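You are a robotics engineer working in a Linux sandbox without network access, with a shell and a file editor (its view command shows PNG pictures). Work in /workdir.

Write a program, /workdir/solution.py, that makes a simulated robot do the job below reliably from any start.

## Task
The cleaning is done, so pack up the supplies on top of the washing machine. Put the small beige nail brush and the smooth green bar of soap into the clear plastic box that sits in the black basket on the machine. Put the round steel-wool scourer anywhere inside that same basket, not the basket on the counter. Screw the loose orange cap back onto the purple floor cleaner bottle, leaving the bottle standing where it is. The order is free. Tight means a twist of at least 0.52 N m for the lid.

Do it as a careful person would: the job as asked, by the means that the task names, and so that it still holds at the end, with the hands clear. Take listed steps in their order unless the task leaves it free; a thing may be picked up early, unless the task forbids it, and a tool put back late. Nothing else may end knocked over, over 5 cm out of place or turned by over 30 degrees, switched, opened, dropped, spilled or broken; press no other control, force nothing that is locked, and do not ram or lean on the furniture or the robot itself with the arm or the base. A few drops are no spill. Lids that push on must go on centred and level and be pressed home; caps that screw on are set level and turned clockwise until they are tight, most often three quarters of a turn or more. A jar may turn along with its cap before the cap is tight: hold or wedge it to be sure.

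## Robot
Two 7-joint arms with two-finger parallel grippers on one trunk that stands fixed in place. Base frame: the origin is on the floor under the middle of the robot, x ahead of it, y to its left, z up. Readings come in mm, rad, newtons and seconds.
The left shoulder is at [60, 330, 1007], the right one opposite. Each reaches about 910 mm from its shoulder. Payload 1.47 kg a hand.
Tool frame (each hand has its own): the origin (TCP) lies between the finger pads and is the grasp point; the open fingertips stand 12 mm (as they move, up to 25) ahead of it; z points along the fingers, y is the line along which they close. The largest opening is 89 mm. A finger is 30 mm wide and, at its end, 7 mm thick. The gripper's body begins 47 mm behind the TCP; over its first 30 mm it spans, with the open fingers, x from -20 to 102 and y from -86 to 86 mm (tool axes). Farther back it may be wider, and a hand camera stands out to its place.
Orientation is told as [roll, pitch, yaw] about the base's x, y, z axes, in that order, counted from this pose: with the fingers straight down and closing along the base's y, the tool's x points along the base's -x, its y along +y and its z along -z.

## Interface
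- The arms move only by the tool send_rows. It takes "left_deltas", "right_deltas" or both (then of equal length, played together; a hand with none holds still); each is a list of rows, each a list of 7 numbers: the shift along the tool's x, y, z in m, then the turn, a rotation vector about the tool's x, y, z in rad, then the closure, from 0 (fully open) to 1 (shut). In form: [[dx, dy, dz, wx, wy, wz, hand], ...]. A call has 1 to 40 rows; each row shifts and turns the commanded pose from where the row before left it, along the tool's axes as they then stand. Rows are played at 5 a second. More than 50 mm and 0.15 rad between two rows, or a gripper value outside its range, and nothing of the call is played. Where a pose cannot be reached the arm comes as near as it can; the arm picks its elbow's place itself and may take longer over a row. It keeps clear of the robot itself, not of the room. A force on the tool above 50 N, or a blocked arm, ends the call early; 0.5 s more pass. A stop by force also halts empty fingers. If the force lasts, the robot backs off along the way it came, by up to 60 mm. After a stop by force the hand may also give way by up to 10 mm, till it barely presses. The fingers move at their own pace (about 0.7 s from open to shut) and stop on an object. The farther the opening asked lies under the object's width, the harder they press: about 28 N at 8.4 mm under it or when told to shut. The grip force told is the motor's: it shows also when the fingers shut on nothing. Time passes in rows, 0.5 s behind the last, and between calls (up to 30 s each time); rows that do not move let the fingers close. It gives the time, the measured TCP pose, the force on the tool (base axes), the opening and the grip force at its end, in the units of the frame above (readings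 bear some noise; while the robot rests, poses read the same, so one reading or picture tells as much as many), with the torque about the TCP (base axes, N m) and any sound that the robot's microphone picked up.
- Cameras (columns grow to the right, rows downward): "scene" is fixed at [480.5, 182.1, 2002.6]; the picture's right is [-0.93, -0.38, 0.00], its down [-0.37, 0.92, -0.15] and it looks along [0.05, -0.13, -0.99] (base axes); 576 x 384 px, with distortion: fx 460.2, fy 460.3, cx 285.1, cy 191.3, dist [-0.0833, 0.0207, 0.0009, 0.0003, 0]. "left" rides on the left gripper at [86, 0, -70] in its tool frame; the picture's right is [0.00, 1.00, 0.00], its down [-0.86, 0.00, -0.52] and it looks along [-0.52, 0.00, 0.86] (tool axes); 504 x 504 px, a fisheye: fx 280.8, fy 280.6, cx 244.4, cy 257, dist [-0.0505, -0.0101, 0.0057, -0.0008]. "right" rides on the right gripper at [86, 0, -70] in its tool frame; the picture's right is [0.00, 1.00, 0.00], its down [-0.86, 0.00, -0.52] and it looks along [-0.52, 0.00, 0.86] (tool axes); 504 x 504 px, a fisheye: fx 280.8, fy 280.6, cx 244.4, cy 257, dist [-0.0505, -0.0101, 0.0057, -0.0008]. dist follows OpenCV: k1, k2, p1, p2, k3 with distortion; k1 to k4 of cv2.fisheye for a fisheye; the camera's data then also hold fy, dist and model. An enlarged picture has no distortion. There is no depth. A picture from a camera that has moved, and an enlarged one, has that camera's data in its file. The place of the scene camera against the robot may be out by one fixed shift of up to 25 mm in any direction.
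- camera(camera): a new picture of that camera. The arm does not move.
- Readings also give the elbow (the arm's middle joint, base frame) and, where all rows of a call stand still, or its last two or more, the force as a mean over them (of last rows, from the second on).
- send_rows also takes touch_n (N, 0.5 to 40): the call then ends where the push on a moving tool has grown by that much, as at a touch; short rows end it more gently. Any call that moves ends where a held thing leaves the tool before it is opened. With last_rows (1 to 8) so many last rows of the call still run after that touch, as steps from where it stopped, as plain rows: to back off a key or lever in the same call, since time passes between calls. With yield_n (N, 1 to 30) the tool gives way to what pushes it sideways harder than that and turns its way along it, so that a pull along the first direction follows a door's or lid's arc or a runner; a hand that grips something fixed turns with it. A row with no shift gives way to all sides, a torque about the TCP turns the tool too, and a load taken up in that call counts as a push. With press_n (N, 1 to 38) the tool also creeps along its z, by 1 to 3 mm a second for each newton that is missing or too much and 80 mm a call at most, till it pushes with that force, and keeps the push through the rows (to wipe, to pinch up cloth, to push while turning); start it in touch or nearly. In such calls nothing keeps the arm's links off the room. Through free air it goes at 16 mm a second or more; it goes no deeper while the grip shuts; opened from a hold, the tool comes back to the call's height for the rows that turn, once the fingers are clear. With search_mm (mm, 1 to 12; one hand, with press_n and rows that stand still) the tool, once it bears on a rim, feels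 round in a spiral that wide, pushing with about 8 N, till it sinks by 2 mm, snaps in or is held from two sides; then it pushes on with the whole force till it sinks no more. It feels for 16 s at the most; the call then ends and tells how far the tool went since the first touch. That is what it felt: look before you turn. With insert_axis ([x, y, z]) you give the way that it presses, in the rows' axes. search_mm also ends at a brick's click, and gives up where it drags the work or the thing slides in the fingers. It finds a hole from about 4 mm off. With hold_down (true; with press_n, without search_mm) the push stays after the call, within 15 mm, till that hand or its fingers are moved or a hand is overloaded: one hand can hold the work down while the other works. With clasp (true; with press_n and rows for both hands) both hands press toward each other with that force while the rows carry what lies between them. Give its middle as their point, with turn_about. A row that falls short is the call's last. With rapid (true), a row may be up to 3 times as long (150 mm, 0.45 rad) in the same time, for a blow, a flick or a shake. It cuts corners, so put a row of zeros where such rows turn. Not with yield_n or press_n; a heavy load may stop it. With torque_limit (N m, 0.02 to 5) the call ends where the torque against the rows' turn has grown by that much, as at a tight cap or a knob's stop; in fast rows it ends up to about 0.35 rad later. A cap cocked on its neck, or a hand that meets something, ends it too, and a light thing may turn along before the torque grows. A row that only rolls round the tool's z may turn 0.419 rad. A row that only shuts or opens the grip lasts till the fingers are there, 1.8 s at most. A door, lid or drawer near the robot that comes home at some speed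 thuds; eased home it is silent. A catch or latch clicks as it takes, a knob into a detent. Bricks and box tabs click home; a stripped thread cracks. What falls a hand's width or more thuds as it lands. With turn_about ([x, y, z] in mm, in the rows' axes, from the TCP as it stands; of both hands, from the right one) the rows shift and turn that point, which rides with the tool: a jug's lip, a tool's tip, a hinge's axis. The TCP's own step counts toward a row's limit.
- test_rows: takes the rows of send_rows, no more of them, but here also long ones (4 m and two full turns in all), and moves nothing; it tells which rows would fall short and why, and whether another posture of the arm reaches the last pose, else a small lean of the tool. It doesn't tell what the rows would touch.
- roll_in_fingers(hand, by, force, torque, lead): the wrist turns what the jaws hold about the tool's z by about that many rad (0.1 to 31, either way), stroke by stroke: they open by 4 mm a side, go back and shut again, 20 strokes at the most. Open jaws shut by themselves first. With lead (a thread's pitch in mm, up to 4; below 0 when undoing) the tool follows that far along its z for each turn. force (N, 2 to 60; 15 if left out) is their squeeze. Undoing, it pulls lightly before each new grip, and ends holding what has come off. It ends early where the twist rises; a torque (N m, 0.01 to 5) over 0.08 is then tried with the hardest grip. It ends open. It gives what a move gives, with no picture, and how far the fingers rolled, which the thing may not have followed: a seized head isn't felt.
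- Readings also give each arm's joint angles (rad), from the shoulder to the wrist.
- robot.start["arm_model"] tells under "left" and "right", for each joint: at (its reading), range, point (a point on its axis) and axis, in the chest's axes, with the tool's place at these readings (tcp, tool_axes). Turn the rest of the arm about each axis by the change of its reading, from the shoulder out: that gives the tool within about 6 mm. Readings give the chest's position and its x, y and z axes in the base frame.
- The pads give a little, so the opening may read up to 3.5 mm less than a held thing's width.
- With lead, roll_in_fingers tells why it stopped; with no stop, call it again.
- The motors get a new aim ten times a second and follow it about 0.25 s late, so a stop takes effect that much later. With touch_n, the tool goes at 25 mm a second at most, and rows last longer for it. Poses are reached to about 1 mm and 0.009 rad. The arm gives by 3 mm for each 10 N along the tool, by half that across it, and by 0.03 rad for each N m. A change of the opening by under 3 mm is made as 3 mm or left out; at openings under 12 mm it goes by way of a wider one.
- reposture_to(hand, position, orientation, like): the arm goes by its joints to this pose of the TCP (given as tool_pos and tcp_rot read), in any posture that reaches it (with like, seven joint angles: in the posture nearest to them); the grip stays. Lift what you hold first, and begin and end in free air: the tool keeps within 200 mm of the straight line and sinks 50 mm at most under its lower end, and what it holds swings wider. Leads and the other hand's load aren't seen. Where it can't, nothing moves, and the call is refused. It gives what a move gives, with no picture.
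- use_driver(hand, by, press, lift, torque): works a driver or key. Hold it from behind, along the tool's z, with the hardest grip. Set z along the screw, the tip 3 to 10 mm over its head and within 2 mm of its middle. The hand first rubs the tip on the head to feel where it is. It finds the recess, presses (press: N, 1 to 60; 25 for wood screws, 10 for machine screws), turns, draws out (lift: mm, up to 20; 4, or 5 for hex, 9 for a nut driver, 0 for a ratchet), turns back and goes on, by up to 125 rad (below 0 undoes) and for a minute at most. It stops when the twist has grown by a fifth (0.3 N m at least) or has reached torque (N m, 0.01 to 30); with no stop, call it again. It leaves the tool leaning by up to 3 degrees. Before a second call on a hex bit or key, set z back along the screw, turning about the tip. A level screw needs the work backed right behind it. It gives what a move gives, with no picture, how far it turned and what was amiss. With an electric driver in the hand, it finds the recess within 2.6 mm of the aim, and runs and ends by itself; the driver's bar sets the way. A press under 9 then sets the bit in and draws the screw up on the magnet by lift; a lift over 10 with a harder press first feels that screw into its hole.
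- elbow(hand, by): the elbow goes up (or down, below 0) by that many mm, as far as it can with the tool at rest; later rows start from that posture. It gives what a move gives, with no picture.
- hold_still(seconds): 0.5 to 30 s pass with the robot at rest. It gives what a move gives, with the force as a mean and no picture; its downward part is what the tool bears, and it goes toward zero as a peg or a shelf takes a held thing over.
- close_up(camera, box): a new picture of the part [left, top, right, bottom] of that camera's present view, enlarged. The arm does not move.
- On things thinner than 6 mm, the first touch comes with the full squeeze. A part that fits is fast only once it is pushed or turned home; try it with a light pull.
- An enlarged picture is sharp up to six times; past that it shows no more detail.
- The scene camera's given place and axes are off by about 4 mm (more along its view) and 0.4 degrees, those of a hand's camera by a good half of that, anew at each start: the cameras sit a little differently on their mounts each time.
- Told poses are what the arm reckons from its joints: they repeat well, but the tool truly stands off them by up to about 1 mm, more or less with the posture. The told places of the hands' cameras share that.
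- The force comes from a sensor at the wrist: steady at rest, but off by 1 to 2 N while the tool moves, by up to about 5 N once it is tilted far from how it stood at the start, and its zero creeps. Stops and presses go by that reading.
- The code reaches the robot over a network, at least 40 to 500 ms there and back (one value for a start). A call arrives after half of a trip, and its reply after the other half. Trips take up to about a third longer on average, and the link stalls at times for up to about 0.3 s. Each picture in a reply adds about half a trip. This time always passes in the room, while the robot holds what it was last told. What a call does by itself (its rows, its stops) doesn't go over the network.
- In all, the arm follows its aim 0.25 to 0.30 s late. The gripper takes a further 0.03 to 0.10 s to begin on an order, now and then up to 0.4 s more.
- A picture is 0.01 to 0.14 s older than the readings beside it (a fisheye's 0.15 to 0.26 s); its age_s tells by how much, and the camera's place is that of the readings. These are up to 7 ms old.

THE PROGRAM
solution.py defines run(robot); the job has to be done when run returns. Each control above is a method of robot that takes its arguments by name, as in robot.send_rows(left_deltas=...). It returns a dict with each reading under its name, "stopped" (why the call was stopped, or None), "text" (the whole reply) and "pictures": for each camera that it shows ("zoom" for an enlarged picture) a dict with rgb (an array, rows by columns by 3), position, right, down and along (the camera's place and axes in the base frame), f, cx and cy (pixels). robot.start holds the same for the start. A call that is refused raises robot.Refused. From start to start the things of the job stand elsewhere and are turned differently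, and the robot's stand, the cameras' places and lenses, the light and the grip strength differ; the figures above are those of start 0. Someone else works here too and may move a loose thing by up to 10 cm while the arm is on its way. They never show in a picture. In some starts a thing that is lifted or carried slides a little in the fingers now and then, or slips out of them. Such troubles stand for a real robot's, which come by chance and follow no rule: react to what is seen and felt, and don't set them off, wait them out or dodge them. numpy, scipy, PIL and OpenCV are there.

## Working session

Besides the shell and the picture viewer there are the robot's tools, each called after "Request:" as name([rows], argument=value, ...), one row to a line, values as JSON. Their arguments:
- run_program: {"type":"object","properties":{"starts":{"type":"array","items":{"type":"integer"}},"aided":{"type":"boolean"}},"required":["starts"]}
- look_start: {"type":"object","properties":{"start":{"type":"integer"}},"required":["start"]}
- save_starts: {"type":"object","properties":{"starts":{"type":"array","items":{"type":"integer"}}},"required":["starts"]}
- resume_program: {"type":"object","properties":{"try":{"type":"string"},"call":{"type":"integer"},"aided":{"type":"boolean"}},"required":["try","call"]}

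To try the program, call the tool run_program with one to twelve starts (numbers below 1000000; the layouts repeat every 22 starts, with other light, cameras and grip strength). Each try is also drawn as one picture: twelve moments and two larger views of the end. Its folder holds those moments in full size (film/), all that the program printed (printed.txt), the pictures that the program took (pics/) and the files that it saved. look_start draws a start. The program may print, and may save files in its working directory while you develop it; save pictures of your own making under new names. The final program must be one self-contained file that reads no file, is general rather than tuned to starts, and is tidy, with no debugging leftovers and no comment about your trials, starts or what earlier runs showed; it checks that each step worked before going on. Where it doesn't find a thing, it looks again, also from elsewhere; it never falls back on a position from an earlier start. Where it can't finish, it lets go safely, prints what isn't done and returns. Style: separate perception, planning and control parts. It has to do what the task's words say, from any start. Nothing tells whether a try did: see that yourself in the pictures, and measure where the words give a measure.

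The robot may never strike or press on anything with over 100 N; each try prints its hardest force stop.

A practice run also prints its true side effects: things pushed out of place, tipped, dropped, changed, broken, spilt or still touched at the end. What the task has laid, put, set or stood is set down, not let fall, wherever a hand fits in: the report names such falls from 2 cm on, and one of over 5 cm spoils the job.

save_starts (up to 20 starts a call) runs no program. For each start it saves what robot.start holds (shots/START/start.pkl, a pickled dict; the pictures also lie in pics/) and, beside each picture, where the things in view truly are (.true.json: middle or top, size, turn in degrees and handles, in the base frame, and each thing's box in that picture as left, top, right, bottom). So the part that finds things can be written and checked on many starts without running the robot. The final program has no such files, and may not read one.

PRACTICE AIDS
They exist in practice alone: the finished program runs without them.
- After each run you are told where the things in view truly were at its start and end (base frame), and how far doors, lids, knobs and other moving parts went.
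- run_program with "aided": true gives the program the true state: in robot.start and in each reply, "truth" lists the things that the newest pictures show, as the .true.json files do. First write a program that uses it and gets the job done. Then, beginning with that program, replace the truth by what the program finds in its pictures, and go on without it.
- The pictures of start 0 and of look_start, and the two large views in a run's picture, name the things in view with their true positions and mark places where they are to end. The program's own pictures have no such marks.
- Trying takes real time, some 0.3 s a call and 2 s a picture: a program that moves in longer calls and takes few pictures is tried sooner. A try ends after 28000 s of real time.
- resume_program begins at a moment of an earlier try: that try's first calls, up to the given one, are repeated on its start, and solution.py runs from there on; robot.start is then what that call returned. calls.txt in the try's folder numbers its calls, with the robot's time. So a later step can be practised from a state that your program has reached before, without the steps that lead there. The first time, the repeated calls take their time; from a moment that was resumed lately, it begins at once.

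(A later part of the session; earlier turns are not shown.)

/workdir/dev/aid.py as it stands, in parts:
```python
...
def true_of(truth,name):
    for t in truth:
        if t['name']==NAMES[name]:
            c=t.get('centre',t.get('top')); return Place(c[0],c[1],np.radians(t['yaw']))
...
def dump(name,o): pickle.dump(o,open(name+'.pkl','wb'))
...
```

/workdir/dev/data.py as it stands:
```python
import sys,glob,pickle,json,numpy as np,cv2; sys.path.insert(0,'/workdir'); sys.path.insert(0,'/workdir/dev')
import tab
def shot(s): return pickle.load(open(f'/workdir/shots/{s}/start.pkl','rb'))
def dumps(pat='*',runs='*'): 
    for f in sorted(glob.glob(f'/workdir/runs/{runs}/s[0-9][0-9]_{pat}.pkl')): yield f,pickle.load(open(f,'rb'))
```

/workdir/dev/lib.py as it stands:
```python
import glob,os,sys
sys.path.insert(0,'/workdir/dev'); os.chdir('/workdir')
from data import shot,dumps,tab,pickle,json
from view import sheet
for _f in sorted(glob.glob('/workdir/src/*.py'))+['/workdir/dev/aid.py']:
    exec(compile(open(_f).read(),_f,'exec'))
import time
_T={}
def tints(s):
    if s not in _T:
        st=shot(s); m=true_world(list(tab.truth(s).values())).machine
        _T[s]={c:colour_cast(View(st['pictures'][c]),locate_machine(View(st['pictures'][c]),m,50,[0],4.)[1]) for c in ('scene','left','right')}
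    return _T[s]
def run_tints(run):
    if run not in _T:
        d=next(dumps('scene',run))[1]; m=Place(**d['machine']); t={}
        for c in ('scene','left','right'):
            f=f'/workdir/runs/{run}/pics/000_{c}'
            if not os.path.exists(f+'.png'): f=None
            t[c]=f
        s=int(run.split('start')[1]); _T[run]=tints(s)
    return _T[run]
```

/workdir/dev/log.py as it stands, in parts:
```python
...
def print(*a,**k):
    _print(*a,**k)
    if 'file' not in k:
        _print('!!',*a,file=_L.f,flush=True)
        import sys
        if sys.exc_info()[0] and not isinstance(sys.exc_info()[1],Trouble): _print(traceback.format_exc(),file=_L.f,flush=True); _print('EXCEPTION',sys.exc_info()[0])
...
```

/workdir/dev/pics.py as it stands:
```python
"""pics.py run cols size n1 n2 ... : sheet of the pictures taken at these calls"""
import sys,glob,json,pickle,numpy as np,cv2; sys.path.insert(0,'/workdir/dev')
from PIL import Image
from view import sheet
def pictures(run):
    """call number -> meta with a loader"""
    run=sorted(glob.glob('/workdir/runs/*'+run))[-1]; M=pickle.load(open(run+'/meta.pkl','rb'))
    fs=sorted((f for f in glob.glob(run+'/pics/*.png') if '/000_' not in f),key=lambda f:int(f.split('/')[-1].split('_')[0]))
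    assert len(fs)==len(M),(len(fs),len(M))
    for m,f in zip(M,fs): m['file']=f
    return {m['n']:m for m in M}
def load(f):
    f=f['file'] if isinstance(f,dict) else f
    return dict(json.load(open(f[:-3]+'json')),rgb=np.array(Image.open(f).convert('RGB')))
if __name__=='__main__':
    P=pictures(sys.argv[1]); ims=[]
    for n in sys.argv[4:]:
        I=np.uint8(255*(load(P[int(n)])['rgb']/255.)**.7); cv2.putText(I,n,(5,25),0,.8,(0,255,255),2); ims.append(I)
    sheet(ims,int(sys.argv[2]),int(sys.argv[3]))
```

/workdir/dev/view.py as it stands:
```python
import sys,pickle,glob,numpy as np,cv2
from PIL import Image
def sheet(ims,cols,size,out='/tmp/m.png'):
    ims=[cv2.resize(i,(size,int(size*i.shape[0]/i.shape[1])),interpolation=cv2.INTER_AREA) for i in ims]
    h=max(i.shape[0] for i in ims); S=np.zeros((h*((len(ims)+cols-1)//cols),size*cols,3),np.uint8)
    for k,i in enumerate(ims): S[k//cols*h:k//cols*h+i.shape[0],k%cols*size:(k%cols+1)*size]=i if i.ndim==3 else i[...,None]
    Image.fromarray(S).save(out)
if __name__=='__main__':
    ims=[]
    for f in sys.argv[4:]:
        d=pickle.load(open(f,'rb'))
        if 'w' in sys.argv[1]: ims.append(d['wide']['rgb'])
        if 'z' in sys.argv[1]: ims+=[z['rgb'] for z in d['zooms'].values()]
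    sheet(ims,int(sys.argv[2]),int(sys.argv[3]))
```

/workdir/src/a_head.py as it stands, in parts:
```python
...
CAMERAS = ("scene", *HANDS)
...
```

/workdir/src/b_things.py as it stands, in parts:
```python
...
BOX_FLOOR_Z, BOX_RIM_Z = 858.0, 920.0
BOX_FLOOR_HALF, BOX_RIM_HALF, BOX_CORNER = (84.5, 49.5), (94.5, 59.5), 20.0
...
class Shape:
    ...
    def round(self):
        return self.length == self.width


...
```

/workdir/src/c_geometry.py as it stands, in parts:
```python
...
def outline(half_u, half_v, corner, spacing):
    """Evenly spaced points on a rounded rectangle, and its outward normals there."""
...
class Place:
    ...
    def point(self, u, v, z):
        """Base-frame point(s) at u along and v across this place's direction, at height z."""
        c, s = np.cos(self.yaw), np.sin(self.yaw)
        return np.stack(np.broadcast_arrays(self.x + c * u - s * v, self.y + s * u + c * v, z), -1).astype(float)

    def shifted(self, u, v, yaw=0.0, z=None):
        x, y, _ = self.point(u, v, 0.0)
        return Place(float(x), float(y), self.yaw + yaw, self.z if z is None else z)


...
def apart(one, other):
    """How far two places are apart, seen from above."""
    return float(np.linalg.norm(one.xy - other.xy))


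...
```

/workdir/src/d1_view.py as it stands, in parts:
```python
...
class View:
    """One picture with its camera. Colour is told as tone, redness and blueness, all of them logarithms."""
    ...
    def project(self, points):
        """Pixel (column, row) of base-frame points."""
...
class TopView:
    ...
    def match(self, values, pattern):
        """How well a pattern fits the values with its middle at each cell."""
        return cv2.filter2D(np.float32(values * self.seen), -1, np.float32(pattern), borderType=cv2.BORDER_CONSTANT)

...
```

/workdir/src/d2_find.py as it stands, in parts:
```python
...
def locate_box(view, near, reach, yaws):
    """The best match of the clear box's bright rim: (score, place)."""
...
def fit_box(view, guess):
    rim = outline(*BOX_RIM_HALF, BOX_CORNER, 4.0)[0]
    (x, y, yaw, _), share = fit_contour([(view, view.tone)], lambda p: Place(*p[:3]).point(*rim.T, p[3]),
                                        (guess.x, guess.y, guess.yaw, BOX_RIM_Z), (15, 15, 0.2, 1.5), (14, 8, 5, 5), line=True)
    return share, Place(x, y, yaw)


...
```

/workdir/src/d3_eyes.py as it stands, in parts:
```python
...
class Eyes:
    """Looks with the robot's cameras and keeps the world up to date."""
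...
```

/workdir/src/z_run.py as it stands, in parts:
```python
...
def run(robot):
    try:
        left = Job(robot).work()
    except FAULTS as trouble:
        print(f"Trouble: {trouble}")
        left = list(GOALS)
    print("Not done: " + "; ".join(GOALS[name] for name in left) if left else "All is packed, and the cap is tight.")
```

```bash
cd /workdir && cat > dev/ev.sh <<'EOF'
#!/bin/bash
# ev.sh run [from-pattern]: key events of a log
f=$(ls -d /workdir/runs/*$1 | tail -1)/log.txt
cut -c1-${W:-150} $f | awk -v p="${2:-.}" '$0~p{f=1} f' | grep -v "^    fit_\|^REST\|wind \|torque_limit" | grep -v "^  #.*\(send_r\|repost\|hold_s\)[^:]*$" | grep -v "TOUCH"
EOF
chmod +x dev/ev.sh; for s in 101 102 103 104 105 106; do echo "== $s"; head -22 runs/018_start$s/log.txt | grep "find" | grep -v "NOT F" | cut -c5-90 | head -7; done; dev/ev.sh 018_start101 "^PICK . *[a-z]* soap|plan_grip soap"
```

```text
== 101
find box by scene #1 (733 237 108) err (-6 -4 0) tilt None z 858 
find bottle by right #3 (393 187 0) err (-1 -3 0) tilt 2 z 975 
find soap by right #4 (440 -212 90) err (1 -1 -2) tilt 5 z 867 
find brush by right #5 (686 -209 91) err (-4 1 1) tilt 0 z 867 
find cap by right #6 (399 58 -0) err (-1 -2 0) tilt 0 z 862 
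find scourer by right #7 (406 -32 -0) err (-4 1 0) tilt 0 z 867 
find box by scene #8 (733 237 108) err (-6 -4 0) tilt None z 858 
== 102
find box by scene #1 (623 123 86) err (8 -6 0) tilt None z 858 
find bottle by right #3 (406 193 -0) err (12 3 -0) tilt 2 z 975 
find soap by right #4 (451 -210 89) err (12 2 -3) tilt 5 z 867 
find brush by right #5 (700 -208 89) err (10 2 -1) tilt 0 z 867 
find cap by right #6 (412 62 0) err (12 2 0) tilt 0 z 862 
find scourer by right #7 (410 -49 0) err (9 5 0) tilt 0 z 867 
find box by scene #8 (623 123 86) err (8 -6 0) tilt None z 858 
== 103
find box by scene #1 (688 130 63) err (-7 -3 0) tilt None z 858 
find bottle by right #3 (407 201 104) err (-4 6 3) tilt 0 z 974 
find soap by right #4 (435 -210 88) err (-4 1 -4) tilt 5 z 868 
find brush by right #5 (682 -208 89) err (-8 2 -1) tilt 0 z 867 
find cap by right #6 (394 63 0) err (-6 3 0) tilt 0 z 862 
find scourer by right #7 (406 -83 0) err (-6 4 0) tilt 3 z 869 
find box by scene #8 (688 130 63) err (-7 -3 0) tilt None z 858 
== 104
find box by scene #1 (756 117 133) err (-4 -10 0) tilt None z 858 
find bottle by right #3 (445 188 180) err (1 -2 -0) tilt 2 z 975 
find soap by right #4 (490 -213 89) err (1 -1 -3) tilt 5 z 867 
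find brush by right #5 (736 -211 91) err (-4 -1 1) tilt 0 z 867 
find cap by right #6 (450 58 0) 
find scourer by right #8 (449 -70 0) err (-1 2 0) tilt 2 z 869 
find box by scene #9 (756 117 133) err (-4 -10 0) tilt None z 858 
== 105
find box by scene #1 (752 120 154) err (-7 -4 -0) tilt None z 858 
find bottle by left #3 (451 158 124) err (0 -1 4) tilt 0 z 974 
find soap by left #4 (488 -208 91) err (-1 3 -1) tilt 5 z 868 
find cap by left #5 (448 63 0) err (-2 3 0) tilt 0 z 862 
find scourer by left #9 (453 -64 0) err (1 6 0) tilt 2 z 869 
find brush by right #11 (733 -208 90) err (-7 2 -0) tilt 0 z 867 
find box by scene #12 (752 120 154) err (-7 -4 -0) tilt None z 858 
== 106
find box by scene #1 (787 181 47) err (-3 -5 0) tilt None z 858 
find bottle by left #3 (514 270 85) err (2 -1 -1) tilt 0 z 974 
find soap by left #4 (545 -165 90) err (6 -4 -2) tilt 5 z 868 
find cap by left #7 (502 109 0) err (2 -1 0) tilt 0 z 862 
find scourer by left #9 (508 -11 0) err (4 0 0) tilt 0 z 867 
find brush by right #11 (784 -157 89) err (-6 3 -1) tilt 0 z 867 
find box by scene #12 (787 181 47) err (-3 -5 0) tilt None z 858 
    plan_grip soap left -10 1.8s
PICK left soap -10
    find soap by left #348 (438 -211 92) err (0 0 -1) tilt 5 z 867 
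    find soap by left #352 (438 -210 92) err (0 1 -1) tilt 5 z 867 
  #354 t534 send_r l {'touch_n': 3} [ 438.1 -208.4  880. ] w 84.7 0.1 F [0.1, 0.4, 0.1] 0.01 
PLACE left 
    check_grip soap change [-3.7 -0.  12.2] -10.1 shift -0.9 err [-2.1  0.7  5.5] tilt 5 
    find box by left #359 (738 243 108) err (-1 2 0) tilt None z 858 
    check_grip soap change [ 0.4  0.  -0.8] -0.4 shift -1.5 err [-1.1  1.2  4.8] tilt 13 
    find box by left #362 (739 239 108) err (-0 -2 0) tilt None z 858 
    check_grip soap change [-0.2  0.   0.1] -0.0 shift -2.6 err [-1.4 -0.   4.9] tilt 14 
    find box by left #364 (738 242 108) err (-1 1 0) tilt None z 858 
SEEK ['soap'] ['left', 'scene']
    find soap by left #370 (753 200 166) err (0 0 -1) tilt 0 z 873 
    find box by scene #371 (445 39 90) err (-294 -202 -18) tilt None z 858 
    find bottle by scene #372 (364 99 85) err (-6 -2 -0) tilt 0 z 974 
    plan_grip brush left -20 1.8s
PICK left brush -20
    find brush by left #375 (691 -212 90) err (1 -2 -0) tilt 0 z 867 
!! Trouble: the left arm finds no way
RECOVER
    find box by scene #379 (733 238 108) err (-6 -3 0) tilt None z 858 
    find bottle by scene #380 (364 99 85) err (-6 -2 -0) tilt 0 z 974 
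    plan_grip brush left -30 1.3s
PICK left brush -30
    find brush by left #383 (691 -212 90) err (1 -2 0) tilt 0 z 867 
    find brush by left #386 (691 -212 90) err (1 -2 -0) tilt 0 z 867 
  #388 t583 send_r l {'touch_n': 3} [ 677.  -202.8  891.3] w 65.2 0.0 F [-0.3, -0.6, 1.9] 0.06 
  ** MOVED brush [ 690. -210.  867.] [ 684. -211.  867.] 90.0 89.0 0
PLACE left 
    check_grip brush change [-3.6 -0.   7.2] 1.2 shift -1.1 err [ 0.3 -1.8  2.2] tilt 15 
    find box by left #393 (854 268 108) err (115 27 0) tilt None z 858 
    check_grip brush change [0.2 0.  0.6] 0.1 shift -2.6 err [ 0.4 -2.4  2.5] tilt 14 
    find box by left #397 (741 242 108) err (2 1 -0) tilt None z 858 
    check_grip brush change [ 0.5 -0.  -0.2] 0.6 shift -1.8 err [ 0.7 -1.4  2.1] tilt 17 
    find box by left #400 (739 242 109) err (0 1 1) tilt None z 858 
    check_grip brush change [0.  0.  0.3] -0.0 shift -2.5 err [ 0.9 -2.5  3. ] tilt 17 
    find box by left #402 NOT FOUND 
!! Trouble: the box is no longer there
RECOVER
    find box by scene #405 (739 242 109) err (0 1 1) tilt None z 858 
    find bottle by scene #406 (364 99 85) err (-6 -2 -0) tilt 0 z 974 
PLACE left 
    check_grip brush change [-1.  -0.   1.5] -0.3 shift -1.4 err [ 1.  -1.9  2.9] tilt 15 
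    check_grip brush change [-0.   0.  -0.5] 0.1 shift -1.5 err [ 0.  -1.6  3. ] tilt 15 
    plan_grip brush left -10 2.0s
PICK left brush -10
    find brush by left #418 (583 5 89) err (-1 -1 0) tilt 0 z 867 
    find bottle by left #418 (364 99 85) err (-6 -2 -0) tilt 0 z 974 
    find brush by left #422 (583 5 89) err (-1 -1 0) tilt 0 z 867 
    find bottle by left #422 (364 99 85) err (-6 -2 -0) tilt 0 z 974 
  #424 t639 send_r l {'touch_n': 3} [583.1   6.6 886.5] w 64.4 0.0 F [0.2, 0.0, 0.2] 0.01 
PLACE left 
    check_grip brush change [-1.5  0.   2.1] -1.0 shift -1.9 err [0.7 0.2 2.7] tilt 0 
    find box by left #429 (739 242 109) err (-0 1 1) tilt None z 858 
    check_grip brush change [-0.4 -0.  -0.2] -0.5 shift -1.9 err [0.3 0.2 2.1] tilt 1 
    find box by left #431 (738 242 108) err (-1 1 0) tilt None z 858 
SEEK ['brush'] ['left', 'scene']
    find brush by left #437 (726 276 154) err (1 -0 -0) tilt 0 z 875 
    find box by scene #438 (738 242 108) err (-1 1 0) tilt None z 858 
    find bottle by scene #439 (364 99 85) err (-6 -2 -0) tilt 0 z 974 
!! Not done: the cap is not screwed tight on the bottle
```

```bash
cd /workdir && dev/ev.sh 018_start106 "^TIGHTEN" | awk '/plan_grip soap/{exit} {print}' | grep -v "NOT FOUND" | head -70
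```

```text
TIGHTEN_CAP left 
!! Trouble: the cap does not get tight
RECOVER
  ** MOVED bottle [497. 267. 974.] [494. 254. 974.] -129.0 -97.0 0
    find box by scene #152 (787 181 47) err (-3 -5 0) tilt None z 858 
    cap_on_neck None {'name': 'lid', 'centre': [494.0, 254.0, 1090.0], 'size': [40.0, 40.0, 24.0], 'yaw': -137.0, 'tilt': 0, 'foot_top_z': [1078.0, 11
    cap_on_neck None {'name': 'lid', 'centre': [494.0, 254.0, 1090.0], 'size': [40.0, 40.0, 24.0], 'yaw': -137.0, 'tilt': 0, 'foot_top_z': [1078.0, 11
    cap_on_neck None {'name': 'lid', 'centre': [494.0, 254.0, 1090.0], 'size': [40.0, 40.0, 24.0], 'yaw': -137.0, 'tilt': 0, 'foot_top_z': [1078.0, 11
SEEK ['cap']
!! Trouble: the cap cannot be found
RECOVER
    find box by scene #178 (787 181 47) err (-3 -5 0) tilt None z 858 
    find bottle by scene #179 (495 246 82) err (1 -8 -1) tilt 0 z 974 
    cap_on_neck Place(x=np.float64(491.80785670110356), y=np.float64(253.9680877054044), yaw=np.float64(1.4249355253625162), z=1081.0) {'name': 'lid',
HOLD_BOTTLE left
    find bottle by right #186 (494 251 78) err (-0 -3 -5) tilt 0 z 974 
    find bottle by right #191 (493 260 77) err (-1 6 -6) tilt 0 z 974 
    check_bottle (490 253 87) err (-4 -1 4) tilt 0 z 974 
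  #194 t232 send_r r {'touch_n': 3} [490.2 239.9 986. ] w 83.6 0.2 F [-0.3, 0.2, -0.2] -0.04 
    cap_on_neck Place(x=np.float64(489.7471032213318), y=np.float64(252.34083568790166), yaw=np.float64(1.51608404901122), z=1081.0) {'name': 'lid', '
  #201 t240 send_r l {'touch_n': 3} [ 489.9  251.7 1111.1] w 58.0 0.0 F [0.0, 0.1, 0.9] 0.01 
TIGHTEN_CAP left 
!! Trouble: the cap does not get tight
RECOVER
  ** MOVED bottle [477. 249. 974.] [473. 237. 974.] -129.0 -99.0 0
    find box by scene #327 (787 181 47) err (-3 -5 0) tilt None z 858 
    cap_on_neck None {'name': 'lid', 'centre': [473.0, 237.0, 1089.0], 'size': [40.0, 40.0, 24.0], 'yaw': -140.0, 'tilt': 0, 'foot_top_z': [1077.0, 11
    cap_on_neck None {'name': 'lid', 'centre': [473.0, 237.0, 1089.0], 'size': [40.0, 40.0, 24.0], 'yaw': -140.0, 'tilt': 0, 'foot_top_z': [1077.0, 11
    cap_on_neck None {'name': 'lid', 'centre': [473.0, 237.0, 1089.0], 'size': [40.0, 40.0, 24.0], 'yaw': -140.0, 'tilt': 0, 'foot_top_z': [1077.0, 11
SEEK ['cap']
!! Trouble: the cap cannot be found
RECOVER
    find box by scene #355 (787 181 47) err (-3 -5 0) tilt None z 858 
    find bottle by scene #356 (473 229 80) err (0 -8 -1) tilt 0 z 974 
    cap_on_neck Place(x=np.float64(470.1739671037243), y=np.float64(237.11169859451792), yaw=np.float64(1.3947425097507935), z=1081.0) {'name': 'lid',
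HOLD_BOTTLE left
    find bottle by right #364 (472 234 79) err (-1 -3 -2) tilt 0 z 974 
    find bottle by right #369 (470 243 83) err (-3 6 2) tilt 0 z 974 
    check_bottle (471 236 76) err (-2 -1 -5) tilt 0 z 974 
  #372 t428 send_r r {'touch_n': 3} [467.3 222.4 984.4] w 84.0 0.1 F [0.1, -0.2, -0.3] 0.03 
    cap_on_neck Place(x=np.float64(468.2509648983689), y=np.float64(235.81566043409018), yaw=np.float64(1.335095092222684), z=1081.0) {'name': 'lid', 
  #379 t437 send_r l {'touch_n': 3} [ 467.3  235.8 1109.3] w 57.5 0.1 F [0.6, 0.0, 0.2] 0.0 
TIGHTEN_CAP left 
!! Trouble: the fingers did not get hold of the cap on the bottle
RECOVER
  ** MOVED bottle [447. 230. 974.] [440. 237. 972.] -128.0 -115.0 7
  ** MOVED bottle [440. 237. 972.] [332. 235. 432.] -115.0 -53.0 6
  ** MOVED bottle [332. 235. 432.] [361. 241. 187.] -53.0 -45.0 33
    find box by scene #473 (787 181 47) err (-3 -5 0) tilt None z 858 
```

```bash
cd /workdir && cat > dev/an.py <<'EOF'
"""an.py run...: anomalies in logs (big errors, troubles, moves, unexpected stops)"""
import sys,re,glob
for r in sys.argv[1:]:
  for d in sorted(glob.glob('/workdir/runs/*'+r+'*')):
    print('==',d.split('/')[-1]); step=''
    for l in open(d+'/log.txt'):
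        l=l.rstrip(); show=False
        if re.match(r'PICK|PLACE|HOLD_B|SEAT|TIGHT',l): step=l[:18].strip(); continue
        m=re.search(r'find (\w+) by (\w+).*err \((\S+) (\S+) (\S+)\)',l)
        if m:
            e=max(abs(float(m[3])),abs(float(m[4]))); show=e>(14 if m[2]=='scene' or not step else 8) or abs(float(m[5]))>(14 if m[1]=='bottle' else 7)
        m=re.search(r'check_grip.*err \[(.*?)\]',l)
        if m and 'scourer' not in l: show=max(abs(float(x)) for x in m[1].split())>6
        if re.search(r'^!!|REFUSED|MOVED|blocked|left the tool|sound|Traceback|Error|force on',l) and 'screwed on with' not in l: show=True
        if 'touch_n' in l and 'TOUCH' in l and step.startswith(('PICK','HOLD')): show=True
        if 'NOT FOUND' in l and step and not re.search('by scene|bottle',l): show=True
        if show: print('  [%s]'%step,l.strip()[:140])
EOF
for s in 102 103 104 105 106; do python3 dev/an.py 018_start$s | grep -v "TIGHTEN\|HOLD_B"; done
```

```text
== 018_start102
  [PICK left cap 10] find bottle by left #19 (406 193 -0) err (12 3 -0) tilt 2 z 975
  [PLACE left] find bottle by scene #247 (409 130 -1) err (21 2 -3) tilt 0 z 974
  [PLACE right] find bottle by scene #273 (409 130 -1) err (21 2 -3) tilt 0 z 974
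  [PLACE left] !! Not done: the cap is not screwed tight on the bottle
== 018_start103
  [PICK left brush -2] ** MOVED brush [ 690. -210.  867.] [ 682. -210.  867.] 90.0 89.0 0
  [PICK left brush -2] #501 t714 send_r l  [ 670.3 -203.9  946.9] w 23.5 0.1 F [-0.3, 0.0, -0.4] 0.02 stopped in row 6 (left hand): the held thing left the tool
  [PICK left brush -2] !! Trouble: stopped in row 6 (left hand): the held thing left the tool; the commanded pose is now the measured one
  [PICK left brush -2] ** MOVED brush [ 684. -204.  867.] [ 675. -204.  867.] 81.0 80.0 0
  [PLACE left] !! Not done: the cap is not screwed tight on the bottle
== 018_start104
  [PICK left soap -20] #488 t705 send_r l  [ 489.7 -208.3  985.8] w 44.6 0.0 F [0.3, -0.4, 0.3] -0.01 stopped in row 10 (left hand): the held thing left the tool
  [PICK left soap -20] !! Trouble: stopped in row 10 (left hand): the held thing left the tool; the commanded pose is now the measured one
  [PLACE left] !! Not done: the cap is not screwed tight on the bottle
== 018_start105
  [PLACE left] ** MOVED brush [731. 137. 875.] [726. 141. 875.] -131.0 -127.0 0
  [PLACE left] !! Not done: the cap is not screwed tight on the bottle
== 018_start106
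  [PICK left brush -1] ** MOVED brush [639. -96. 871.] [718. -67. 867.] 119.0 114.0 0
  [PLACE left] REFUSED reposture_to it found no way there; nothing moved left [0.26, 0.63, 0.0, 0.96, -0.06, 1.29, 0.31]
  [PLACE left] REFUSED reposture_to it found no way there; nothing moved left [0.2, 0.59, 0.01, 1.04, -0.13, 1.07, -0.01]
  [PLACE left] !! Not done: the cap is not screwed tight on the bottle
```

```bash
cd /workdir && grep -n -B14 -A12 "MOVED brush \[639" runs/018_start106/log.txt | grep -v fit_ | cut -c1-170; grep -B5 -A8 "REFUSED" runs/018_start106/log.txt | grep -v fit_ | cut -c1-170; grep -B14 -A8 "left the tool" runs/018_start103/log.txt | grep -v fit_ | cut -c1-170; grep -B6 -A12 "left the tool" runs/018_start104/log.txt | grep -v fit_ | cut -c1-170
```

```text
601-  #522 t626 send_r r {'touch_n': 3} [637.4 -94.9 896. ] w 37.7 27.6 F [0.4, 0.3, -0.1] -0.01 stopped in row 16 (right hand): TOUCH
602-  #523 t628 send_r r  [637.3 -94.8 895.9] w 42.4 0.0 F [0.3, 0.3, -0.4] -0.01 
603-  #524 t630 send_r r  [636.7 -95.3 989.6] w 42.4 0.0 F [0.5, 0.4, -0.5] -0.02 
604-SEEK ['brush'] ['right', 'scene']
606-    find brush by right #526 (639 -95 -61) err (-0 1 0) tilt 8 z 871 
607-    plan_grip brush left -10 1.3s
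608-REST right
609-  #527 t635 repost r  [ 468.5 -168.9 1271.4] w 42.4 0.2 F [0.5, 0.0, -0.8] -0.03 
610-  #528 t637 repost r  [ 194.2 -563.8 1289.6] w 42.4 0.0 F [0.4, 0.0, -0.3] -0.02 
611-PICK left brush -10
612-  #529 t640 repost l  [636.4 -92.5 991.8] w 62.4 0.1 F [0.4, -0.3, 1.0] -0.01 
614-    find brush by left #531 (638 -96 -61) err (-1 -0 0) tilt 8 z 871 
615:  ** MOVED brush [639. -96. 871.] [718. -67. 867.] 119.0 114.0 0
616-  #532 t642 send_r l  [637.5 -93.8 937.8] w 62.4 0.1 F [0.4, 0.0, 0.7] -0.02 
618-    find brush by left #534 (715 -71 113) err (-3 -4 -1) tilt 0 z 867 
619-  #535 t643 send_r l  [637.5 -93.7 937.9] w 62.4 0.1 F [0.6, 0.2, 0.9] -0.03 
620-  #536 t645 send_r l  [636.1 -92.4 991.3] w 62.4 0.0 F [0.5, -0.1, 0.4] -0.02 
621-  #537 t646 repost l  [ 685.1  -58.9 1069.8] w 62.4 0.1 F [0.4, -0.5, 1.2] -0.01 
623-    find brush by left #539 (716 -69 114) err (-2 -2 0) tilt 0 z 867 
624-  #540 t649 send_r l  [706.2 -69.9 940. ] w 62.4 0.1 F [0.7, -0.4, 1.3] -0.01 
626-    find brush by left #542 (716 -69 114) err (-2 -2 0) tilt 0 z 867 
627-  #543 t650 send_r l  [707.4 -71.  939.8] w 62.4 0.2 F [0.6, -0.8, 1.0] 0.01 
  #544 t653 send_r l {'touch_n': 3} [706.9 -70.7 889.7] w 62.4 0.0 F [0.9, -0.7, 1.4] 0.01 
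  #545 t655 send_r l  [706.9 -70.9 890.2] w 37.7 28.3 F [0.9, -0.7, 3.1] 0.01 
  #546 t659 send_r l  [ 685.5  -59.9 1069.3] w 37.7 27.3 F [1.2, -0.4, 0.8] -0.02 
PLACE left 
  #547 t660 repost l  [ 704.1  194.5 1164. ] w 37.2 28.1 F [0.7, -0.6, 0.8] 0.07 
  REFUSED reposture_to it found no way there; nothing moved left [0.26, 0.63, 0.0, 0.96, -0.06, 1.29, 0.31]
  #548 t662 repost l  [ 722.9  178.1 1111. ] w 37.2 27.9 F [0.5, -0.4, 1.0] 0.03 
  #549 t663 repost l  [ 736.4  162.5 1067.4] w 37.2 27.6 F [0.6, -0.9, 0.7] 0.03 
    check_grip brush change [-0.5 -0.   2.5] -0.2 shift -0.5 err [-1.4  1.  -1.3] tilt 13 
    find box by left #550 (787 182 47) err (-3 -4 -0) tilt None z 858 
  #551 t666 send_r l  [759.8 156.4 964.3] w 37.2 28.2 F [0.3, 0.0, 0.5] -0.02 
    check_grip brush change [-0.6  0.   0.9] -1.4 shift 0.3 err [-1.2  2.3 -1.6] tilt 9 
--
  #570 t693 send_r l  [505.5 -18.1 878.2] w 76.0 0.7 F [0.1, -0.2, 2.0] 0.01 
  #571 t694 send_r l  [504.5 -18.5 883.7] w 49.6 14.6 F [-0.3, -0.1, 2.9] 0.04 
  #572 t697 send_r l  [508.1 -13.4 982.5] w 48.9 10.2 F [-0.1, -0.4, 0.3] 0.01 
PLACE left 
  #573 t699 repost l  [ 696.8  -68.8 1077.6] w 48.9 10.2 F [1.1, -0.4, 1.5] -0.02 
  REFUSED reposture_to it found no way there; nothing moved left [0.2, 0.59, 0.01, 1.04, -0.13, 1.07, -0.01]
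  #574 t701 repost l  [ 751.4   65.6 1083.7] w 48.9 10.0 F [1.0, -1.0, 1.3] 0.04 
  #575 t703 repost l  [ 778.4  207.5 1093. ] w 48.9 10.6 F [1.0, -0.3, 1.8] 0.01 
    check_grip scourer change [0. 0. 0.] 0.0 shift 0.3 err [-0.2  2.3 -6.4] tilt 9 
    find box by left #576 (788 183 47) err (-2 -3 0) tilt None z 858 
  #577 t706 send_r l  [802.6 201.4 988.4] w 49.1 11.5 F [0.8, -0.3, 1.7] 0.01 
    check_grip scourer change [0. 0. 0.] 0.0 shift 0.3 err [-0.4  3.3 -6.2] tilt 3 
    find box by left #578 (787 183 47) err (-3 -3 0) tilt None z 858 
  #579 t707 send_r l  [803.1 202.2 985.7] w 49.1 11.1 F [1.0, -0.3, 1.1] 0.02 
  #435 t594 send_r l  [ 408.7  183.7 1114.8] w 58.0 0.1 F [0.2, 0.4, -0.4] 0.02 
  #436 t595 send_r l  [ 405.3  181.  1114.5] w 58.0 0.1 F [0.0, 0.3, -0.4] 0.0 
  #437 t597 send_r l  [ 403.8  182.5 1116.7] w 39.1 27.8 F [-5.0, 4.6, 4.3] -0.09 
  #438 t598 send_r l {'torque_limit': 0.25} [ 403.7  182.1 1116.7] w 39.1 27.8 F [-1.2, 0.7, 0.0] -0.28 stopped in row 2 (left hand): the torque grew by the amount asked
  #439 t600 send_r l {'torque_limit': 0.25} [ 404.1  182.4 1116.6] w 39.1 26.4 F [-0.2, 1.7, -0.7] -0.56 stopped in row 2 (left hand): the torque grew by the amount asked
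  #440 t601 send_r l {'torque_limit': 0.25} [ 404.6  183.3 1116.4] w 39.1 27.0 F [-0.1, 2.7, -0.7] -0.47 stopped in row 3 (left hand): the torque grew by the amount asked
  #441 t602 send_r l {'torque_limit': 0.25} [ 405.5  183.7 1116.8] w 39.1 27.7 F [1.6, 2.8, -0.1] -0.6 stopped in row 2 (left hand): the torque grew by the amount asked
  #442 t603 send_r l {'torque_limit': 0.25} [ 405.7  183.5 1116.8] w 39.1 27.9 F [1.7, 1.4, -1.0] -0.41 stopped in row 3 (left hand): the torque grew by the amount asked
  #443 t604 send_r l {'torque_limit': 0.25} [ 406.2  184.  1116.6] w 39.1 27.8 F [0.6, 2.0, -0.5] -0.48 stopped in row 2 (left hand): the torque grew by the amount asked
  #444 t606 send_r l {'torque_limit': 0.25} [ 406.9  183.5 1116.9] w 38.9 26.8 F [1.4, 2.3, -0.5] -0.57 stopped in row 2 (left hand): the torque grew by the amount asked
  #445 t607 send_r l {'torque_limit': 0.25} [ 408.   183.8 1117.1] w 38.9 25.2 F [1.3, 1.6, -0.4] -0.52 stopped in row 3 (left hand): the torque grew by the amount asked
  #446 t608 send_r l {'torque_limit': 0.25} [ 409.1  184.3 1117.2] w 37.1 21.5 F [2.8, 1.5, 0.0] -0.34 stopped in row 2 (left hand): the torque grew by the amount asked
  #447 t609 send_r l {'torque_limit': 0.25} [ 410.1  183.8 1117.9] w 34.5 20.5 F [3.1, 1.8, -0.2] -0.18 stopped in row 2 (left hand): the torque grew by the amount asked
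  #448 t610 send_r l {'torque_limit': 0.25} [ 411.5  184.1 1119.1] w 29.6 26.6 F [2.7, 1.4, 0.7] 0.0 stopped in row 3 (left hand): the torque grew by the amount asked
  #449 t613 send_r l {'torque_limit': 0.25} [ 412.1  181.3 1119.9] w 0.0 21.8 F [1.5, 0.0, -0.4] 0.02 stopped in row 5 (left hand): the held thing left the tool
    wind 1.80 0.00 
  #450 t615 send_r l  [ 412.1  181.8 1119.9] w 57.7 0.0 F [0.1, 0.5, -0.5] 0.01 
  #451 t617 send_r l  [ 406.7  185.1 1120.4] w 58.0 1.0 F [4.8, 8.4, 0.4] -0.28 
  ** MOVED bottle [383. 174. 976.] [390. 169. 976.] -150.0 -152.0 3
  #452 t619 send_r l  [ 406.3  187.7 1124.2] w 18.3 27.1 F [-3.0, 14.6, 8.7] -0.25 
!! Trouble: the fingers did not get hold of the cap on the bottle
RECOVER
  #453 t621 hold_s r  [380.7 163.8 986. ] w 60.9 28.1 F [2.4, -15.8, 0.3] -0.25 
--
    plan_grip brush left -20 1.2s
REST right
PICK left brush -20
  #491 t700 repost l  [ 664.4 -112.5 1313.2] w 62.9 0.1 F [-0.3, -0.1, -0.3] 0.04 
  #492 t702 repost l  [ 651.  -184.7  995.4] w 62.9 0.1 F [-0.2, -0.1, -0.7] 0.03 
    find brush by left #494 (687 -212 89) err (-3 -2 -1) tilt 0 z 867 
  #495 t706 send_r l  [ 672.1 -206.8  941.5] w 62.9 0.0 F [-0.1, -0.2, -0.5] 0.03 
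    find brush by left #497 (687 -212 89) err (-3 -2 -1) tilt 0 z 867 
  #498 t708 send_r l  [ 672.9 -205.7  940.7] w 62.9 0.0 F [-0.3, -0.2, -0.2] 0.04 
  #499 t711 send_r l {'touch_n': 3} [ 674.2 -206.   891.1] w 62.9 0.0 F [-0.1, -0.1, -0.8] 0.02 
  ** MOVED brush [ 690. -210.  867.] [ 682. -210.  867.] 90.0 89.0 0
  #500 t712 send_r l  [ 674.5 -206.   892. ] w 38.3 27.7 F [-0.8, 0.4, 2.7] 0.07 
  #501 t714 send_r l  [ 670.3 -203.9  946.9] w 23.5 0.1 F [-0.3, 0.0, -0.4] 0.02 stopped in row 6 (left hand): the held thing left the tool
!! Trouble: stopped in row 6 (left hand): the held thing left the tool; the commanded pose is now the measured one
RECOVER
  #502 t716 hold_s r  [ 294.3 -194.7 1289.9] w 84.1 0.0 F [0.4, -0.1, 0.4] -0.01 
  #503 t718 send_r l  [ 670.3 -203.9  946.7] w 63.5 0.0 F [-0.2, -0.2, -0.2] 0.02 
  #504 t720 send_r l  [ 650.5 -184.5  995.7] w 63.5 0.0 F [-0.4, -0.1, -0.4] 0.03 
    find box by scene #505 (695 132 63) err (0 -1 -0) tilt None z 858 
    find bottle by scene #506 (388 174 36) err (-6 -4 6) tilt 0 z 974 
SEEK ['brush']
  #213 t313 send_r l {'torque_limit': 0.25} [ 442.2  180.1 1116.9] w 38.9 27.4 F [-4.1, 0.2, 0.7] -0.71 stopped in row 3 (left hand): the torque grew by the amount asked
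  #214 t314 send_r l {'torque_limit': 0.25} [ 441.8  181.3 1116.9] w 38.9 26.6 F [-2.9, 1.3, 0.5] -0.57 stopped in row 3 (left hand): the torque grew by the amount asked
  #215 t316 send_r l {'torque_limit': 0.25} [ 441.7  182.3 1117.2] w 38.5 24.7 F [-3.4, 1.1, 1.1] -0.46 stopped in row 3 (left hand): the torque grew by the amount asked
  #216 t317 send_r l {'torque_limit': 0.25} [ 441.3  183.  1117.4] w 37.1 23.5 F [-3.9, 0.2, 0.9] -0.39 stopped in row 3 (left hand): the torque grew by the amount asked
  #217 t318 send_r l {'torque_limit': 0.25} [ 441.6  183.5 1118.1] w 34.9 22.4 F [-4.8, 0.8, 0.8] -0.32 stopped in row 3 (left hand): the torque grew by the amount asked
  #218 t319 send_r l {'torque_limit': 0.25} [ 439.8  184.2 1119.4] w 24.1 27.8 F [-5.9, 0.8, 2.8] -0.01 stopped in row 3 (left hand): the torque grew by the amount asked
  #219 t321 send_r l {'torque_limit': 0.25} [ 439.7  186.4 1119.5] w 0.0 21.0 F [-1.9, 0.9, 1.5] 0.01 stopped in row 5 (left hand): the held thing left the tool
  #220 t323 send_r l {'torque_limit': 0.25} [ 440.2  186.2 1119.1] w 0.0 20.7 F [-0.3, -0.1, 0.5] 0.01 
    wind 1.80 0.09 
  #221 t325 send_r l  [ 437.6  185.  1117.3] w 58.3 0.1 F [-5.5, -0.9, -1.1] -0.08 
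  #222 t329 send_r l  [ 444.1  177.1 1118.4] w 58.3 0.0 F [-0.5, -0.1, 1.0] 0.0 
  #223 t330 send_r l  [ 444.5  174.  1120.6] w 32.8 27.8 F [0.0, -4.3, 3.1] -0.06 
!! Trouble: the fingers did not get hold of the cap on the bottle
RECOVER
  #224 t332 hold_s r  [ 465.2  169.7 1006.4] w 60.1 27.9 F [-0.2, 4.9, -2.3] 0.02 
  #225 t335 send_r l  [ 444.7  173.7 1120.1] w 58.0 0.0 F [-0.5, -0.2, 0.0] -0.01 
  #226 t338 send_r l  [ 441.5  178.6 1164.2] w 58.0 0.2 F [-0.3, -0.2, 0.2] -0.01 
  ** MOVED bottle [461. 178. 975.] [452. 174. 974.] -66.0 -66.0 0
  #227 t342 send_r r  [ 467.   167.3 1007. ] w 84.2 0.4 F [-1.1, -0.3, 1.6] 0.01 
--
  #482 t695 send_r l  [ 487.8 -206.2  930.5] w 85.0 0.1 F [0.2, -0.3, 0.7] 0.0 
    find soap by left #484 (488 -212 92) err (-1 0 0) tilt 5 z 867 
  #485 t697 send_r l  [ 488.7 -206.5  930.5] w 85.0 0.1 F [0.0, -0.5, 0.5] 0.01 
  #486 t700 send_r l {'touch_n': 3} [ 487.7 -206.   880.5] w 85.0 0.0 F [-0.1, -0.2, 0.4] 0.01 
  #487 t702 send_r l  [ 487.6 -205.9  880.7] w 54.4 24.8 F [0.1, -0.2, 0.6] 0.0 
  #488 t705 send_r l  [ 489.7 -208.3  985.8] w 44.6 0.0 F [0.3, -0.4, 0.3] -0.01 stopped in row 10 (left hand): the held thing left the tool
!! Trouble: stopped in row 10 (left hand): the held thing left the tool; the commanded pose is now the measured one
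RECOVER
  #489 t706 hold_s r  [ 195.1 -563.1 1290.1] w 83.5 0.0 F [0.1, -0.4, -0.3] -0.01 
  #490 t709 send_r l  [ 489.7 -208.3  985.7] w 85.0 0.1 F [0.2, -0.5, 0.4] 0.0 
  #491 t710 send_r l  [ 489.  -207.8  985.6] w 85.0 0.1 F [0.3, -0.6, 0.5] -0.01 
    find box by scene #492 (756 117 133) err (-4 -10 0) tilt None z 858 
    find bottle by scene #493 (447 169 49) err (-1 -11 -1) tilt 0 z 974 
SEEK ['soap']
    find soap by left #495 (476 -220 89) err (-1 -1 -0) tilt 2 z 866 
    plan_grip soap left -20 1.8s
REST right
PICK left soap -20
```

```bash
cd /workdir
cat > dev/d16.py <<'EOF'
from lib import *
from pics import pictures,load
def run_eyes(run):
    d=sorted(glob.glob('/workdir/runs/*'+run))[-1]
    class B: readings={'pictures':{c:load(f'{d}/pics/000_{c}.png') for c in CAMERAS}}
    return Eyes(B)
if __name__=='__main__':
  out=[]
  for run in sys.argv[1:]:
    e=run_eyes(run); P=pictures(run); last=None; T={}
    for n,m in P.items():
        for t in m['truth'] or []: T[t['name']]=t
        if m['c']!='camera' or 'clear box' not in T: continue
        c=e.cameras[m['k']['camera']]; v=View(load(m),c.shift,c.tint); tb=true_of(T.values(),'box')
        if c.name!='scene' and n%2 and np.hypot(*(v.eye[:2]-tb.xy))>200: continue
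        s0,b0=fit_box(v,tb.shifted(3,-3,.02))
        row=[run,n,c.name,s0,apart(b0,tb),np.hypot(*(v.eye[:2]-tb.xy)),v.eye[2]]
        for near,reach,yaws in ((tb,130,np.arange(-32,33,4)),(e.world.machine,330,np.arange(0,180,4))):
            sc,g=locate_box(v,near,reach,np.radians(yaws)); s,b=fit_box(v,g); row+=[sc,s,apart(b,tb)]
        out.append(row)
  pickle.dump(out,open('/tmp/box_%s.pkl'%sys.argv[1],'wb'))
EOF
ls runs/018_start101/pics | head -5; export OMP_NUM_THREADS=1; cd dev; (timeout 560 python3 d16.py 018_start101 018_start102 018_start103 &) ; timeout 560 python3 d16.py 018_start104 018_start105 018_start106; sleep 20; ls /tmp/box_*
```

```text
000_left.json
000_left.png
000_right.json
000_right.png
000_scene.json
/tmp/box_018_start101.pkl
/tmp/box_018_start104.pkl
```

```bash
cd /workdir && python3 - <<'EOF'
import pickle,glob,numpy as np
R=[r for f in sorted(glob.glob('/tmp/box_*.pkl')) for r in pickle.load(open(f,'rb'))]
print(len(R))
print('false ones with share>.3')
for r in R:
    for k in (7,10):
        if r[k+2]>20 and r[k+1]>.3: print(r[0][-3:],r[1],r[2],'true share %.2f err %.0f dist %.0f z %.0f'%tuple(r[3:7]),'loc' if k==7 else 'all','score %.2f share %.2f off %.0f'%tuple(r[k:k+3]))
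print('over box (dist<170)')
A=np.array([r[3:] for r in R if r[2]!='scene' and r[5]<170]); print(len(A),np.sort(A[:,0]).round(2)); print(np.sort(A[:,1]).round(0)); print(np.sort(A[:,4]).round(2))
A=np.array([r[3:] for r in R if r[2]=='scene']); print('scene',len(A),np.sort(A[:,0]).round(2)); print(np.sort(A[:,4]).round(2))
for r in R:
    if r[2]!='scene' and r[5]<170 and (r[3]<.45 or r[9]>8): print(r[0][-3:],r[1],np.round(r[3:],2))
EOF
```

```text
301
false ones with share>.3
101 138 right true share 0.18 err 9 dist 584 z 1263 loc score 0.20 share 0.42 off 111
101 146 left true share 0.00 err 4 dist 336 z 1360 all score 0.29 share 0.32 off 348
101 362 left true share 0.47 err 3 dist 71 z 1168 loc score 0.26 share 0.31 off 119
101 371 scene true share 0.21 err 7 dist 332 z 2052 all score 0.35 share 0.36 off 357
101 393 left true share 0.39 err 2 dist 62 z 1174 loc score 0.30 share 0.37 off 120
101 393 left true share 0.39 err 2 dist 62 z 1174 all score 0.26 share 0.34 off 138
101 402 left true share 0.77 err 3 dist 21 z 1073 loc score 0.30 share 0.39 off 117
101 438 scene true share 0.40 err 6 dist 332 z 2052 all score 0.35 share 0.36 off 357
102 26 left true share 0.40 err 1 dist 127 z 1222 all score 0.17 share 0.34 off 170
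102 144 left true share 0.44 err 0 dist 283 z 1360 all score 0.28 share 0.32 off 182
102 146 right true share 0.42 err 6 dist 854 z 1361 all score 0.25 share 0.32 off 203
102 166 left true share 0.46 err 0 dist 283 z 1360 all score 0.28 share 0.32 off 182
102 168 right true share 0.40 err 7 dist 854 z 1360 all score 0.26 share 0.34 off 264
102 202 left true share 0.46 err 0 dist 282 z 1361 all score 0.29 share 0.32 off 182
102 204 right true share 0.43 err 6 dist 854 z 1360 all score 0.26 share 0.34 off 264
102 246 scene true share 0.36 err 11 dist 211 z 1956 loc score 0.25 share 0.33 off 97
102 246 scene true share 0.36 err 11 dist 211 z 1956 all score 0.30 share 0.32 off 184
103 168 right true share 0.19 err 17 dist 897 z 1360 all score 0.26 share 0.30 off 339
103 366 left true share 0.06 err 3 dist 343 z 1360 all score 0.29 share 0.30 off 263
103 382 right true share 0.25 err 8 dist 410 z 1070 all score 0.21 share 0.38 off 230
103 489 scene true share 0.18 err 9 dist 202 z 2018 all score 0.29 share 0.31 off 264
103 523 left true share 0.82 err 1 dist 39 z 1062 all score 0.36 share 0.36 off 120
104 242 left true share 0.00 err 4 dist 399 z 1360 all score 0.31 share 0.32 off 279
104 244 right true share 0.05 err 8 dist 924 z 1360 all score 0.20 share 0.35 off 339
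104 256 left true share 0.00 err 4 dist 399 z 1361 all score 0.31 share 0.31 off 279
104 270 left true share 0.56 err 6 dist 269 z 1236 all score 0.40 share 0.42 off 42
104 517 scene true share 0.38 err 12 dist 343 z 2000 all score 0.32 share 0.34 off 281
104 564 scene true share 0.15 err 11 dist 343 z 2000 all score 0.32 share 0.34 off 281
105 2 left true share 0.52 err 7 dist 549 z 1334 all score 0.38 share 0.44 off 28
105 130 right true share 0.11 err 6 dist 318 z 1045 all score 0.21 share 0.37 off 158
105 432 left true share 0.00 err 4 dist 399 z 1361 all score 0.29 share 0.30 off 281
105 607 scene true share 0.34 err 11 dist 392 z 1986 all score 0.31 share 0.34 off 284
105 633 scene true share 0.46 err 10 dist 392 z 1986 all score 0.26 share 0.32 off 283
106 10 right true share 0.29 err 11 dist 639 z 1335 loc score 0.33 share 0.43 off 111
106 10 right true share 0.29 err 11 dist 639 z 1335 all score 0.35 share 0.43 off 111
106 170 right true share 0.38 err 9 dist 561 z 1262 all score 0.31 share 0.31 off 204
106 350 left true share 0.25 err 0 dist 446 z 1263 loc score 0.15 share 0.37 off 117
106 502 scene true share 0.20 err 4 dist 382 z 1984 all score 0.29 share 0.33 off 266
106 559 scene true share 0.31 err 8 dist 382 z 1984 loc score 0.28 share 0.35 off 122
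106 559 scene true share 0.31 err 8 dist 382 z 1984 all score 0.30 share 0.33 off 266
over box (dist<170)
76 [0.29 0.3  0.3  0.39 0.4  0.44 0.47 0.5  0.5  0.54 0.55 0.55 0.55 0.56
 0.56 0.58 0.59 0.61 0.63 0.66 0.66 0.66 0.66 0.66 0.66 0.67 0.67 0.68
 0.68 0.68 0.68 0.68 0.69 0.69 0.7  0.7  0.7  0.71 0.72 0.73 0.74 0.75
 0.75 0.75 0.75 0.75 0.76 0.77 0.77 0.77 0.77 0.78 0.78 0.78 0.79 0.79
 0.79 0.8  0.8  0.82 0.82 0.85 0.85 0.85 0.86 0.87 0.88 0.89 0.89 0.91
 0.94 0.95 0.95 0.96 0.98 0.98]
[1. 1. 1. 1. 1. 1. 1. 1. 1. 1. 1. 1. 1. 1. 1. 1. 1. 1. 1. 1. 1. 1. 1. 2.
 2. 2. 2. 2. 2. 2. 2. 2. 2. 2. 2. 2. 2. 2. 2. 2. 2. 2. 2. 2. 2. 2. 2. 2.
 2. 2. 2. 2. 3. 3. 3. 3. 3. 3. 3. 3. 3. 3. 3. 3. 3. 3. 4. 4. 4. 4. 4. 4.
 4. 4. 4. 5.]
[0.15 0.15 0.15 0.16 0.18 0.19 0.26 0.26 0.26 0.26 0.27 0.28 0.29 0.29
 0.29 0.29 0.29 0.29 0.3  0.3  0.3  0.3  0.31 0.32 0.33 0.34 0.35 0.36
 0.36 0.36 0.36 0.36 0.36 0.36 0.36 0.36 0.36 0.36 0.36 0.37 0.37 0.37
 0.37 0.38 0.38 0.39 0.39 0.4  0.4  0.4  0.41 0.42 0.42 0.43 0.43 0.43
 0.43 0.44 0.45 0.47 0.5  0.52 0.52 0.53 0.53 0.55 0.57 0.58 0.61 0.61
 0.62 0.64 0.66 0.66 0.69 0.73]
scene 89 [0.15 0.18 0.2  0.21 0.31 0.34 0.35 0.36 0.36 0.38 0.39 0.39 0.39 0.39
 0.39 0.39 0.4  0.4  0.4  0.4  0.4  0.4  0.4  0.4  0.4  0.44 0.45 0.45
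 0.45 0.45 0.45 0.45 0.45 0.45 0.45 0.46 0.46 0.46 0.46 0.46 0.47 0.47
 0.47 0.47 0.48 0.48 0.48 0.48 0.48 0.48 0.48 0.48 0.5  0.51 0.52 0.52
 0.52 0.52 0.52 0.52 0.52 0.52 0.52 0.52 0.52 0.52 0.53 0.53 0.55 0.55
 0.55 0.56 0.56 0.56 0.56 0.56 0.56 0.56 0.73 0.73 0.73 0.73 0.74 0.74
 0.74 0.74 0.74 0.74 0.74]
[0.15 0.16 0.19 0.21 0.23 0.24 0.25 0.26 0.27 0.28 0.32 0.33 0.39 0.41
 0.42 0.42 0.43 0.43 0.43 0.43 0.43 0.43 0.44 0.44 0.44 0.44 0.44 0.44
 0.44 0.44 0.44 0.44 0.44 0.44 0.44 0.45 0.45 0.45 0.45 0.45 0.45 0.45
 0.45 0.45 0.45 0.45 0.45 0.45 0.45 0.46 0.46 0.47 0.49 0.51 0.51 0.51
 0.52 0.52 0.52 0.52 0.52 0.52 0.52 0.53 0.53 0.53 0.53 0.53 0.53 0.53
 0.53 0.53 0.53 0.53 0.53 0.53 0.53 0.54 0.63 0.63 0.63 0.63 0.64 0.64
 0.64 0.64 0.65 0.65 0.65]
101 362 [4.7000e-01 2.8200e+00 7.1410e+01 1.1678e+03 2.6000e-01 3.1000e-01
 1.1862e+02 2.6000e-01 4.7000e-01 2.8800e+00]
101 393 [3.9000e-01 1.7100e+00 6.2020e+01 1.1742e+03 3.0000e-01 3.7000e-01
 1.1958e+02 2.6000e-01 3.4000e-01 1.3773e+02]
101 397 [4.4000e-01 7.1000e-01 9.9680e+01 1.1815e+03 3.4000e-01 4.4000e-01
 7.5000e-01 3.1000e-01 4.4000e-01 7.2000e-01]
101 402 [7.7000e-01 2.7800e+00 2.0530e+01 1.0732e+03 3.0000e-01 3.9000e-01
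 1.1675e+02 3.1000e-01 7.7000e-01 2.7900e+00]
102 26 [4.0000e-01 9.7000e-01 1.2681e+02 1.2219e+03 1.9000e-01 4.0000e-01
 1.1200e+00 1.7000e-01 3.4000e-01 1.7017e+02]
102 29 [2.9000e-01 2.0000e+00 1.3879e+02 1.2225e+03 1.5000e-01 1.3000e-01
 3.8120e+01 1.6000e-01 2.0000e-01 2.1126e+02]
102 37 [3.0000e-01 2.1800e+00 1.3861e+02 1.2225e+03 1.5000e-01 2.1000e-01
 7.8810e+01 1.8000e-01 2.3000e-01 1.8072e+02]
102 42 [3.0000e-01 2.1100e+00 1.3861e+02 1.2225e+03 1.5000e-01 2.4000e-01
 5.4260e+01 1.9000e-01 2.2000e-01 1.8049e+02]
```

```bash
cd /workdir && cat > /tmp/v.py <<'EOF'
import sys; sys.path.insert(0,'/workdir/dev')
from d16 import *
ims=[]
for run,n in (('101',393),('101',402),('101',371),('104',270),('106',10),('101',138),('105',2),('106',559)):
    run='018_start'+run; e=run_eyes(run); P=pictures(run); T={}
    for k,m in P.items():
        if k<=n:
            for t in m['truth'] or []: T[t['name']]=t
    m=P[n]; c=e.cameras[m['k']['camera']]; pic=load(m); v=View(pic,c.shift,c.tint); tb=true_of(T.values(),'box')
    I=np.uint8(255*(pic['rgb']/255.)**.6).copy(); rim=outline(*BOX_RIM_HALF,BOX_CORNER,9.)[0]
    for (near,reach,yaws),col in zip(((tb,130,np.arange(-32,33,4)),(e.world.machine,330,np.arange(0,180,4))),((255,0,0),(0,255,255))):
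        b=fit_box(v,locate_box(v,near,reach,np.radians(yaws))[1])[1]
        for p in v.project(b.point(*rim.T,BOX_RIM_Z)): cv2.circle(I,tuple(np.int32(p).tolist()),1,col,-1)
    ims.append(I if c.name!='scene' else I[:,96:480].copy())
sheet(ims,4,490)
EOF
python3 /tmp/v.py
```

```text
(no output)
```

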